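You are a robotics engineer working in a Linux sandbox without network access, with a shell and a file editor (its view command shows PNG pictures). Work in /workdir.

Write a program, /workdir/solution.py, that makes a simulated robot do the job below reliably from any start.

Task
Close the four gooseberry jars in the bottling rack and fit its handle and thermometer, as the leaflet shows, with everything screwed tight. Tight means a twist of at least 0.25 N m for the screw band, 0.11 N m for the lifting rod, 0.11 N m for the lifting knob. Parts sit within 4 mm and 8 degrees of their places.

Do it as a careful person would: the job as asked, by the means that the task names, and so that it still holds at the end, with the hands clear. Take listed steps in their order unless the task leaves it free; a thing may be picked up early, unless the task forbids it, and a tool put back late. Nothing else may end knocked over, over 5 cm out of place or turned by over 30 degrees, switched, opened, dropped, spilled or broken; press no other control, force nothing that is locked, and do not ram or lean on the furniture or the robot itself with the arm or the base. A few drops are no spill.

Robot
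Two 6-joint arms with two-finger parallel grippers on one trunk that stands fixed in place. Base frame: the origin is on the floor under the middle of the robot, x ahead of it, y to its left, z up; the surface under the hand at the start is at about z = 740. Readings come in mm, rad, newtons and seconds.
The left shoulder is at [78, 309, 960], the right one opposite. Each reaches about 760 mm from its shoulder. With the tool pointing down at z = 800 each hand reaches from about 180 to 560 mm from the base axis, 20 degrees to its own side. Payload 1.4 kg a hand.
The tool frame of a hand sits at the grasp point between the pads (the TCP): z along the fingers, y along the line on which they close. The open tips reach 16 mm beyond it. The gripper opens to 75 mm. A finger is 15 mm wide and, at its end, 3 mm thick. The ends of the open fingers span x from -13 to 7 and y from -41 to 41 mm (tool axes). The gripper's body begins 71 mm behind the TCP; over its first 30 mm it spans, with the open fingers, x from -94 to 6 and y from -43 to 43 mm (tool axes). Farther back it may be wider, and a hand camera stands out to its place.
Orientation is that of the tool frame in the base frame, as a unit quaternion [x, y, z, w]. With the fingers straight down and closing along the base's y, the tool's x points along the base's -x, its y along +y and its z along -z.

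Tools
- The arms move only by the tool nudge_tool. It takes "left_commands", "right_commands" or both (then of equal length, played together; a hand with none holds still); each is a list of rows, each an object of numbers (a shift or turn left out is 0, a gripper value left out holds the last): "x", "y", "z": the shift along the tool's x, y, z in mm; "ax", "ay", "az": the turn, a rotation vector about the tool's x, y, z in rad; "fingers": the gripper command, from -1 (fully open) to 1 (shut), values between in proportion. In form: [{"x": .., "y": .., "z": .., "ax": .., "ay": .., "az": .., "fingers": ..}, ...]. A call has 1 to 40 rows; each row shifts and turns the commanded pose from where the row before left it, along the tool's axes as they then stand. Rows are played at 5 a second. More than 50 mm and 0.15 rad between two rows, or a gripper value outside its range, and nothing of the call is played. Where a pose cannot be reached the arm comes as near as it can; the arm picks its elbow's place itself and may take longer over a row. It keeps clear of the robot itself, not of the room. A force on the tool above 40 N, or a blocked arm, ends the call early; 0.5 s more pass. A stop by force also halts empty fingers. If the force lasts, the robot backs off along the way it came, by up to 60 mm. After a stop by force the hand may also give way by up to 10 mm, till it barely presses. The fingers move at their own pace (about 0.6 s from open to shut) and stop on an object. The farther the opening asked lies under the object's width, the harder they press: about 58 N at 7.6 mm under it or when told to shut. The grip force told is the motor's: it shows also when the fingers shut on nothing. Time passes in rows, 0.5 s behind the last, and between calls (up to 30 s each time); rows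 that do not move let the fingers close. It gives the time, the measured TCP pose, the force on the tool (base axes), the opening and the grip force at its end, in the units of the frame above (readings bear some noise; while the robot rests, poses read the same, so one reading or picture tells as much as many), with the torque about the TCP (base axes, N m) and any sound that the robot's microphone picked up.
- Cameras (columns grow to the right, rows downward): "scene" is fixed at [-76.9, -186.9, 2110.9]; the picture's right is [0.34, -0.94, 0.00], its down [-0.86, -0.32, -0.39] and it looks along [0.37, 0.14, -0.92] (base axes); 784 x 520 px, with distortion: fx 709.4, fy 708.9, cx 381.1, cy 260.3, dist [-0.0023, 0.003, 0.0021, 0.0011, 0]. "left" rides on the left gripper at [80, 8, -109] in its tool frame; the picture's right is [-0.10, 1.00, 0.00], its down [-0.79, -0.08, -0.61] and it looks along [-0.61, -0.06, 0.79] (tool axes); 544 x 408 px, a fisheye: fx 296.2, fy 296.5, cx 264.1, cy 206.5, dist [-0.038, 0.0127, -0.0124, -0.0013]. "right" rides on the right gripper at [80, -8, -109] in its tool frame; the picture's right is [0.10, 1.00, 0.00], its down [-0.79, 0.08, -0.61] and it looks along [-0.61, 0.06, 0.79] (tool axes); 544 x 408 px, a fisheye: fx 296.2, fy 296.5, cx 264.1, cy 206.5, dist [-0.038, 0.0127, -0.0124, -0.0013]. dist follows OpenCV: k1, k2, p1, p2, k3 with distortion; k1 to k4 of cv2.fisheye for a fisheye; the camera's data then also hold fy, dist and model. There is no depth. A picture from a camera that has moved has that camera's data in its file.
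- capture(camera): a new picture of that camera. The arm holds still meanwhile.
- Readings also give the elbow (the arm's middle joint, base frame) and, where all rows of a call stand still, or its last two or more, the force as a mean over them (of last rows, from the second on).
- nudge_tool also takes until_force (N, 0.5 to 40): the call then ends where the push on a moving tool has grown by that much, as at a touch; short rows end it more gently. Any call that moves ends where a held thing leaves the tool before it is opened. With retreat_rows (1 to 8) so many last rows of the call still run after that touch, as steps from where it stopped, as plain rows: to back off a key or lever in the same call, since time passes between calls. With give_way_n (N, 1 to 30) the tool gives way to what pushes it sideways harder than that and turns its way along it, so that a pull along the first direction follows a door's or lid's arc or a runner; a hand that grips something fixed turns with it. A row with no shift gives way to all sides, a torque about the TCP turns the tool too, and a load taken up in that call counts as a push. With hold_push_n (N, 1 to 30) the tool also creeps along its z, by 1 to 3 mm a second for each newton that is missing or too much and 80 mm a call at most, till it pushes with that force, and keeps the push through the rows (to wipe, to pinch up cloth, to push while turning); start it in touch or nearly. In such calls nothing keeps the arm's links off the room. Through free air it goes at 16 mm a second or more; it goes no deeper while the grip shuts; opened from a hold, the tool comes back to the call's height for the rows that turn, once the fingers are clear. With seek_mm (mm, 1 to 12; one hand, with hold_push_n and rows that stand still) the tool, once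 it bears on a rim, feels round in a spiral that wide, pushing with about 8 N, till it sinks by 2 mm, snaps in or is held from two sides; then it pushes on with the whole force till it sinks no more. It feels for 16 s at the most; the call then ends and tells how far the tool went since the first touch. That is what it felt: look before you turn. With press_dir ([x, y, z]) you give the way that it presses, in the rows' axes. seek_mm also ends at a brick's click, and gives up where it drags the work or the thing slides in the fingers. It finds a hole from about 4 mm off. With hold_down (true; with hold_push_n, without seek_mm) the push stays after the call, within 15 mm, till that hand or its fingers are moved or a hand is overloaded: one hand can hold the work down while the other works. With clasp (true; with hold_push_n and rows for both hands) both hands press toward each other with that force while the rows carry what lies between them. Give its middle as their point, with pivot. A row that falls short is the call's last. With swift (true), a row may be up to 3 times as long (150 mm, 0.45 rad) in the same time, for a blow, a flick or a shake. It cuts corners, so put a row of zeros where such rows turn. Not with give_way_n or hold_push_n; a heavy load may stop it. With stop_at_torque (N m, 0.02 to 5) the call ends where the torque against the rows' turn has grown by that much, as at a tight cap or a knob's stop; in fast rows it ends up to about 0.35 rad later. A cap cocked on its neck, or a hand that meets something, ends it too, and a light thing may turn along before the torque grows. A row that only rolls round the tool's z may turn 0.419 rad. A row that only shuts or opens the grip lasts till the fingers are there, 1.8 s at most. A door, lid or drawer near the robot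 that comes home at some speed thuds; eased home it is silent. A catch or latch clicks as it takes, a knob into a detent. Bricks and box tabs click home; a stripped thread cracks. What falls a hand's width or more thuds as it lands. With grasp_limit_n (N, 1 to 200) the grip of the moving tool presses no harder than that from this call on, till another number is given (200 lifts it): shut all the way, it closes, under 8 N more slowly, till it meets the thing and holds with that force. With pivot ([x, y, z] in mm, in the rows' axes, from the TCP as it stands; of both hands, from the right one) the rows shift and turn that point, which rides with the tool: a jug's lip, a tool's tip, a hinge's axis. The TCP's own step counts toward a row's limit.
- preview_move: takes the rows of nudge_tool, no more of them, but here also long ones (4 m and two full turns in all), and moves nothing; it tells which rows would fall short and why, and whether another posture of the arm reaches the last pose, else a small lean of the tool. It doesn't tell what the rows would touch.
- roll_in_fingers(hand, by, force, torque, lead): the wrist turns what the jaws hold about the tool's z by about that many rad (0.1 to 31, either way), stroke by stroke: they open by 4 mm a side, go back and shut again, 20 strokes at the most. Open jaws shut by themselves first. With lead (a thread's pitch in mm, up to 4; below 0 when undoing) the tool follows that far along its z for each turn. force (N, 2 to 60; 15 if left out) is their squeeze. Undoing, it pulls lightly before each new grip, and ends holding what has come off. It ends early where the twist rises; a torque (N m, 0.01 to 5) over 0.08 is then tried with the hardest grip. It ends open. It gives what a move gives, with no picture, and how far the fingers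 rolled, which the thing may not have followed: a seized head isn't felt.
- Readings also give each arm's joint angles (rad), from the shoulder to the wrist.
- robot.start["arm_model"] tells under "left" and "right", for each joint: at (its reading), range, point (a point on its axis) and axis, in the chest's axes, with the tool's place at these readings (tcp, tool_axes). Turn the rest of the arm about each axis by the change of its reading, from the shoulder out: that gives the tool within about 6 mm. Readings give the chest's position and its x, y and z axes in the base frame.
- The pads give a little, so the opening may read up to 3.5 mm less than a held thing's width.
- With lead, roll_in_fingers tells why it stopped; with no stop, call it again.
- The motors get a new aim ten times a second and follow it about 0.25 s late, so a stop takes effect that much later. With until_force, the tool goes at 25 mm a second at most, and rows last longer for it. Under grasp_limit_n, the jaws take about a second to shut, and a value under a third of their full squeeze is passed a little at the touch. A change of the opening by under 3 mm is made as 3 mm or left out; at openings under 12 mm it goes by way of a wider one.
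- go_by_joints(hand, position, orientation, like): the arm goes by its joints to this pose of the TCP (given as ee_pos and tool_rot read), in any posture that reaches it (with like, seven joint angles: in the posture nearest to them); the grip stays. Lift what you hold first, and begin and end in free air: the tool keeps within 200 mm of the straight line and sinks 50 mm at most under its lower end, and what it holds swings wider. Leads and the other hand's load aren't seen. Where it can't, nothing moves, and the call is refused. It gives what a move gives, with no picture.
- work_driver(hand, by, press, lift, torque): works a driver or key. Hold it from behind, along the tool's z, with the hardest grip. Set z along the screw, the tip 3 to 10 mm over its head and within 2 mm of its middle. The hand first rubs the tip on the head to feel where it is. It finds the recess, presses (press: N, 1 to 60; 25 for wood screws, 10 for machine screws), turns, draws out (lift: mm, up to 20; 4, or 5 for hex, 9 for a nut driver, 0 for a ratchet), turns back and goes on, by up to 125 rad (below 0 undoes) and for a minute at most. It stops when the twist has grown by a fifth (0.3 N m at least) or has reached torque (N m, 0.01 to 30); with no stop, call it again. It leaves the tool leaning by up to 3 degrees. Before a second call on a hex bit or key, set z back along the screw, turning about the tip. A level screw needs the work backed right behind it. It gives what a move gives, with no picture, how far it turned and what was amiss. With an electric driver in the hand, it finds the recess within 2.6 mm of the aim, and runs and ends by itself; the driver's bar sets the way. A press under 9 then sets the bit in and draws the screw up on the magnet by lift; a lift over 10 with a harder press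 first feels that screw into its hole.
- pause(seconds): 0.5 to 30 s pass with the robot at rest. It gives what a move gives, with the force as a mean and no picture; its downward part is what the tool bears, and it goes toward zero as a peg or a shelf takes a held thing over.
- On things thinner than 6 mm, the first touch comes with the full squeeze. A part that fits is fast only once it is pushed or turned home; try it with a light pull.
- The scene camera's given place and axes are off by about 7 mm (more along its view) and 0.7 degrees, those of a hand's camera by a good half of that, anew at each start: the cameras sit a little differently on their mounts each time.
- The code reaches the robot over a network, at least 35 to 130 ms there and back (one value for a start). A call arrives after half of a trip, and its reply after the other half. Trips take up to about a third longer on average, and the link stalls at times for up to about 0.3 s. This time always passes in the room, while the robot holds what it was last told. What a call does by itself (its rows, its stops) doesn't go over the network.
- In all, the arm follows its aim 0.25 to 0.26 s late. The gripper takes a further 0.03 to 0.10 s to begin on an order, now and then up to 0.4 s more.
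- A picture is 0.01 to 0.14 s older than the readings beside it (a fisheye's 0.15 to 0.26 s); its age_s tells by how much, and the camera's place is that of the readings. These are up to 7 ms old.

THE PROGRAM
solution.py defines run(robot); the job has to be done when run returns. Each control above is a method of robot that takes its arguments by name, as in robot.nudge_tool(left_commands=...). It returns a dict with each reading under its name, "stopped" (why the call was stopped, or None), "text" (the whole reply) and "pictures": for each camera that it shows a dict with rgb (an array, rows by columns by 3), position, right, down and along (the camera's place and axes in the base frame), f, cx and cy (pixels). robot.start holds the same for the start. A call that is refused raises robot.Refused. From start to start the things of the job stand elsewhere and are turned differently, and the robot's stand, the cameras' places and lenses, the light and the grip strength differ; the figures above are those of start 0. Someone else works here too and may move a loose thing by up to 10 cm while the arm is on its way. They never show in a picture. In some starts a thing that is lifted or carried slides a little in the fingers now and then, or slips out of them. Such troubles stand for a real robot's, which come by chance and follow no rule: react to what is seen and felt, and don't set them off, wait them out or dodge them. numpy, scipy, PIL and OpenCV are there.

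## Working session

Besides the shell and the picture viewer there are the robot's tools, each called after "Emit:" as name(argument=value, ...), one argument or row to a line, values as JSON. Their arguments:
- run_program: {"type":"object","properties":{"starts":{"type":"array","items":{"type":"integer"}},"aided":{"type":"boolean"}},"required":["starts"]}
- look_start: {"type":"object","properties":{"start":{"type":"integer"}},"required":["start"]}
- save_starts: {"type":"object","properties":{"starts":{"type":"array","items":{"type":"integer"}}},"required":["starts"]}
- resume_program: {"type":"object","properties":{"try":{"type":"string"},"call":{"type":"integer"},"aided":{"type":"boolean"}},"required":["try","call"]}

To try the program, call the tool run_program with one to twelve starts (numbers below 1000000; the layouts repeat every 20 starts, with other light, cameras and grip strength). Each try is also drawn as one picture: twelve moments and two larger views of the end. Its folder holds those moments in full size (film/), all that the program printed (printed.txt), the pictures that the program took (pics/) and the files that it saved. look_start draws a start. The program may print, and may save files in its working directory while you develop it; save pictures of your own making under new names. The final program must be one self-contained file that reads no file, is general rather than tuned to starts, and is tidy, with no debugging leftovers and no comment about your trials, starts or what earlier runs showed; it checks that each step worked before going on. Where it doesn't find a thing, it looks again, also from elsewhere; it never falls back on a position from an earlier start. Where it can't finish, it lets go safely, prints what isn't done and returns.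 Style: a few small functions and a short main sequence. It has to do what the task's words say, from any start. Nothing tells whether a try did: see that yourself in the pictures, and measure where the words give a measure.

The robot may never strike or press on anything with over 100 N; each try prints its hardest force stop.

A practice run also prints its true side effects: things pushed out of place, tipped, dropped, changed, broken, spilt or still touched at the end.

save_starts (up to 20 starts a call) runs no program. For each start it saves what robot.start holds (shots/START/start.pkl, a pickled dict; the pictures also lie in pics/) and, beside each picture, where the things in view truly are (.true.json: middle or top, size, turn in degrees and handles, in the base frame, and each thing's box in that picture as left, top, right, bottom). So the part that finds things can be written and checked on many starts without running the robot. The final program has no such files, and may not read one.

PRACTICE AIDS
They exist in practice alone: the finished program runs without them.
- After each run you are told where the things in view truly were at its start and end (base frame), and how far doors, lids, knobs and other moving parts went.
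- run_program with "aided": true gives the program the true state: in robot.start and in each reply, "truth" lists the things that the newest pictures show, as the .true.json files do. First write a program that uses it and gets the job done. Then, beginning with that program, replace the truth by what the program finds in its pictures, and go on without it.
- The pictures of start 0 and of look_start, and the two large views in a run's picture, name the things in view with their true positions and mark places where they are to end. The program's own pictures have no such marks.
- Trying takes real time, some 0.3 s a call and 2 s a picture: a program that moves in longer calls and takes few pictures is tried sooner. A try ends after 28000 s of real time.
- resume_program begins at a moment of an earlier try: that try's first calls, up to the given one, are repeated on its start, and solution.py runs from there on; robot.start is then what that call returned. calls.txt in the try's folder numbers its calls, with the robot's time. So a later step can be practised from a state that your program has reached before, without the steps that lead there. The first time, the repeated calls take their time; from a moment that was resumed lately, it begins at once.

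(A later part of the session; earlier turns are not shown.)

View /tmp/ends.png

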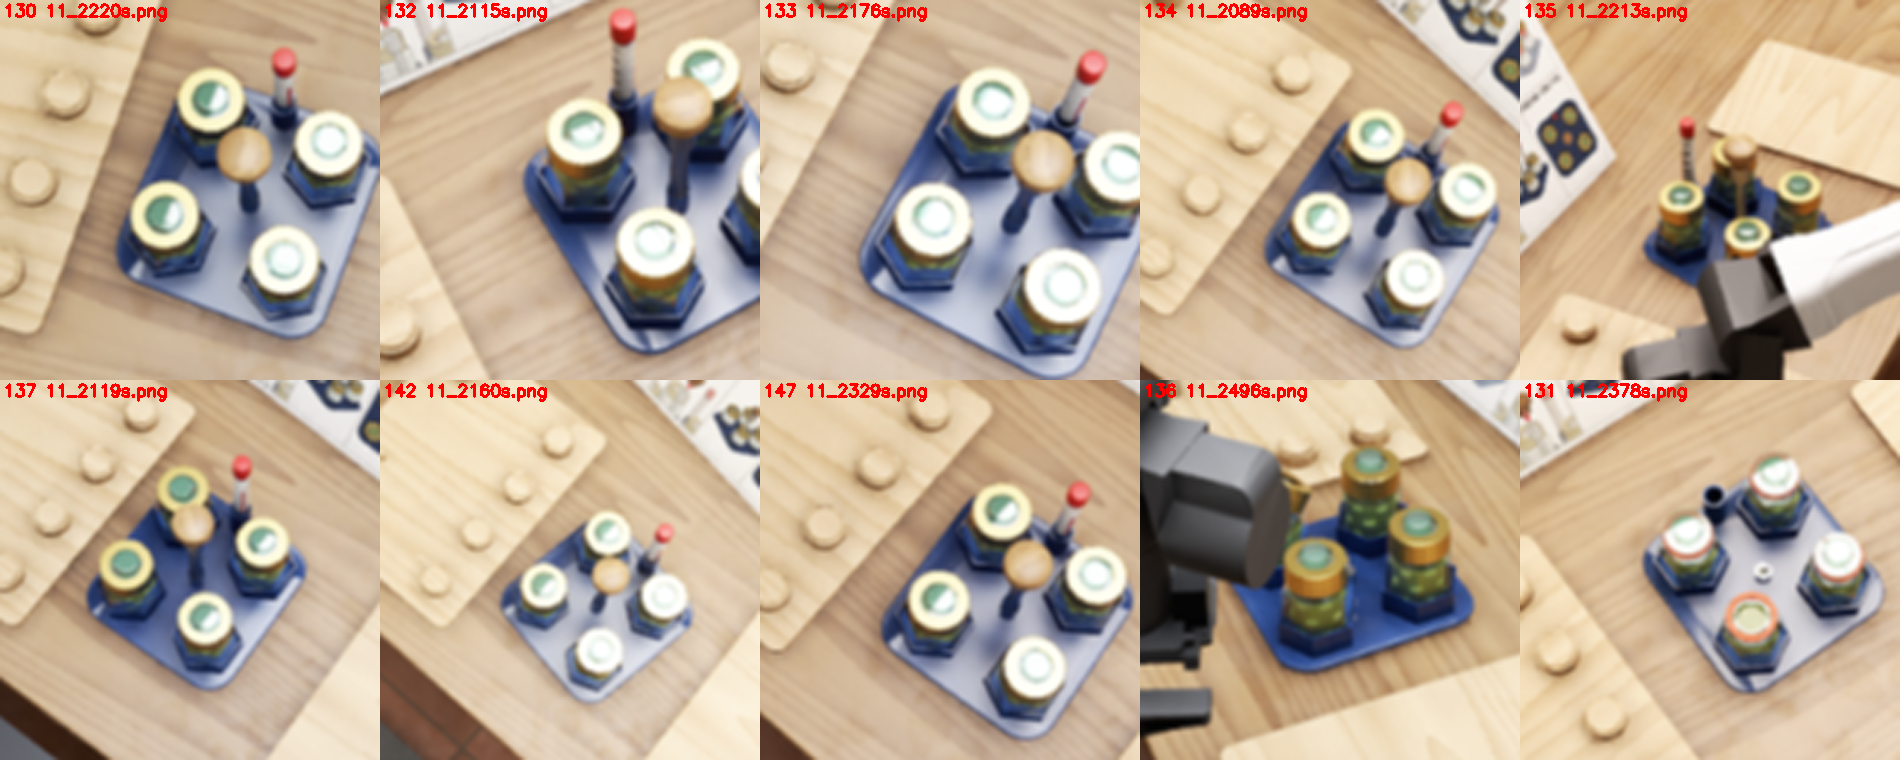

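View /tmp/m.png

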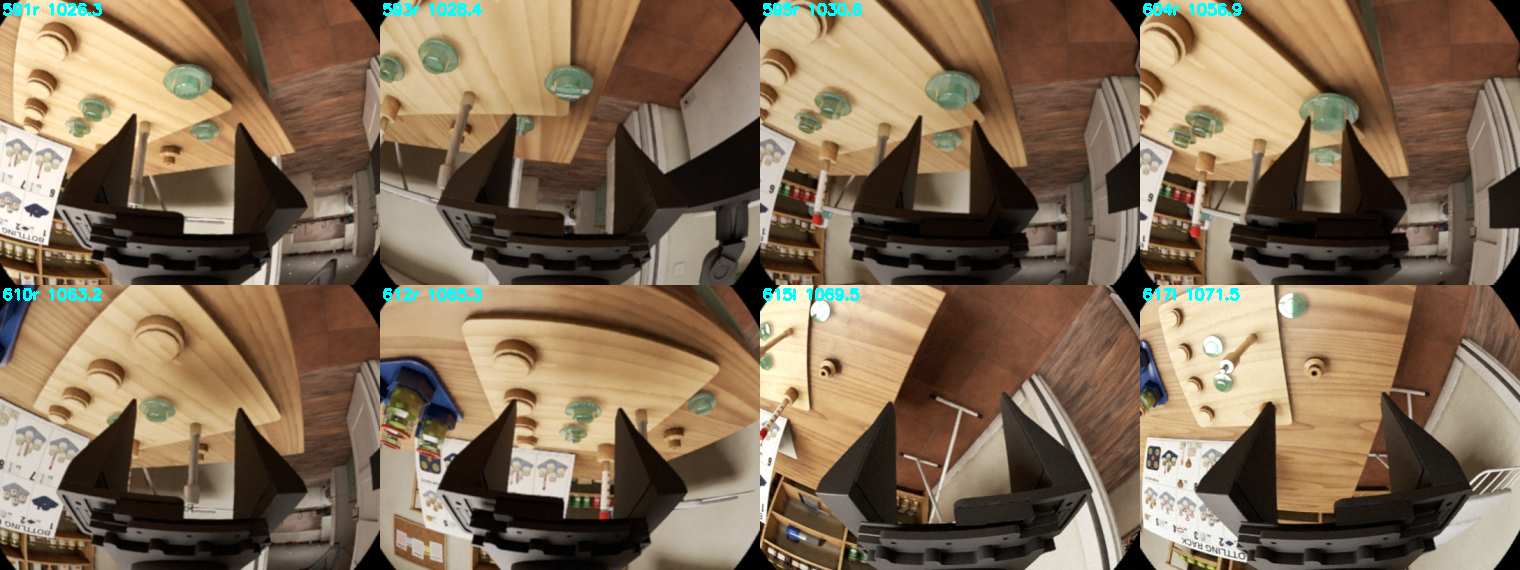

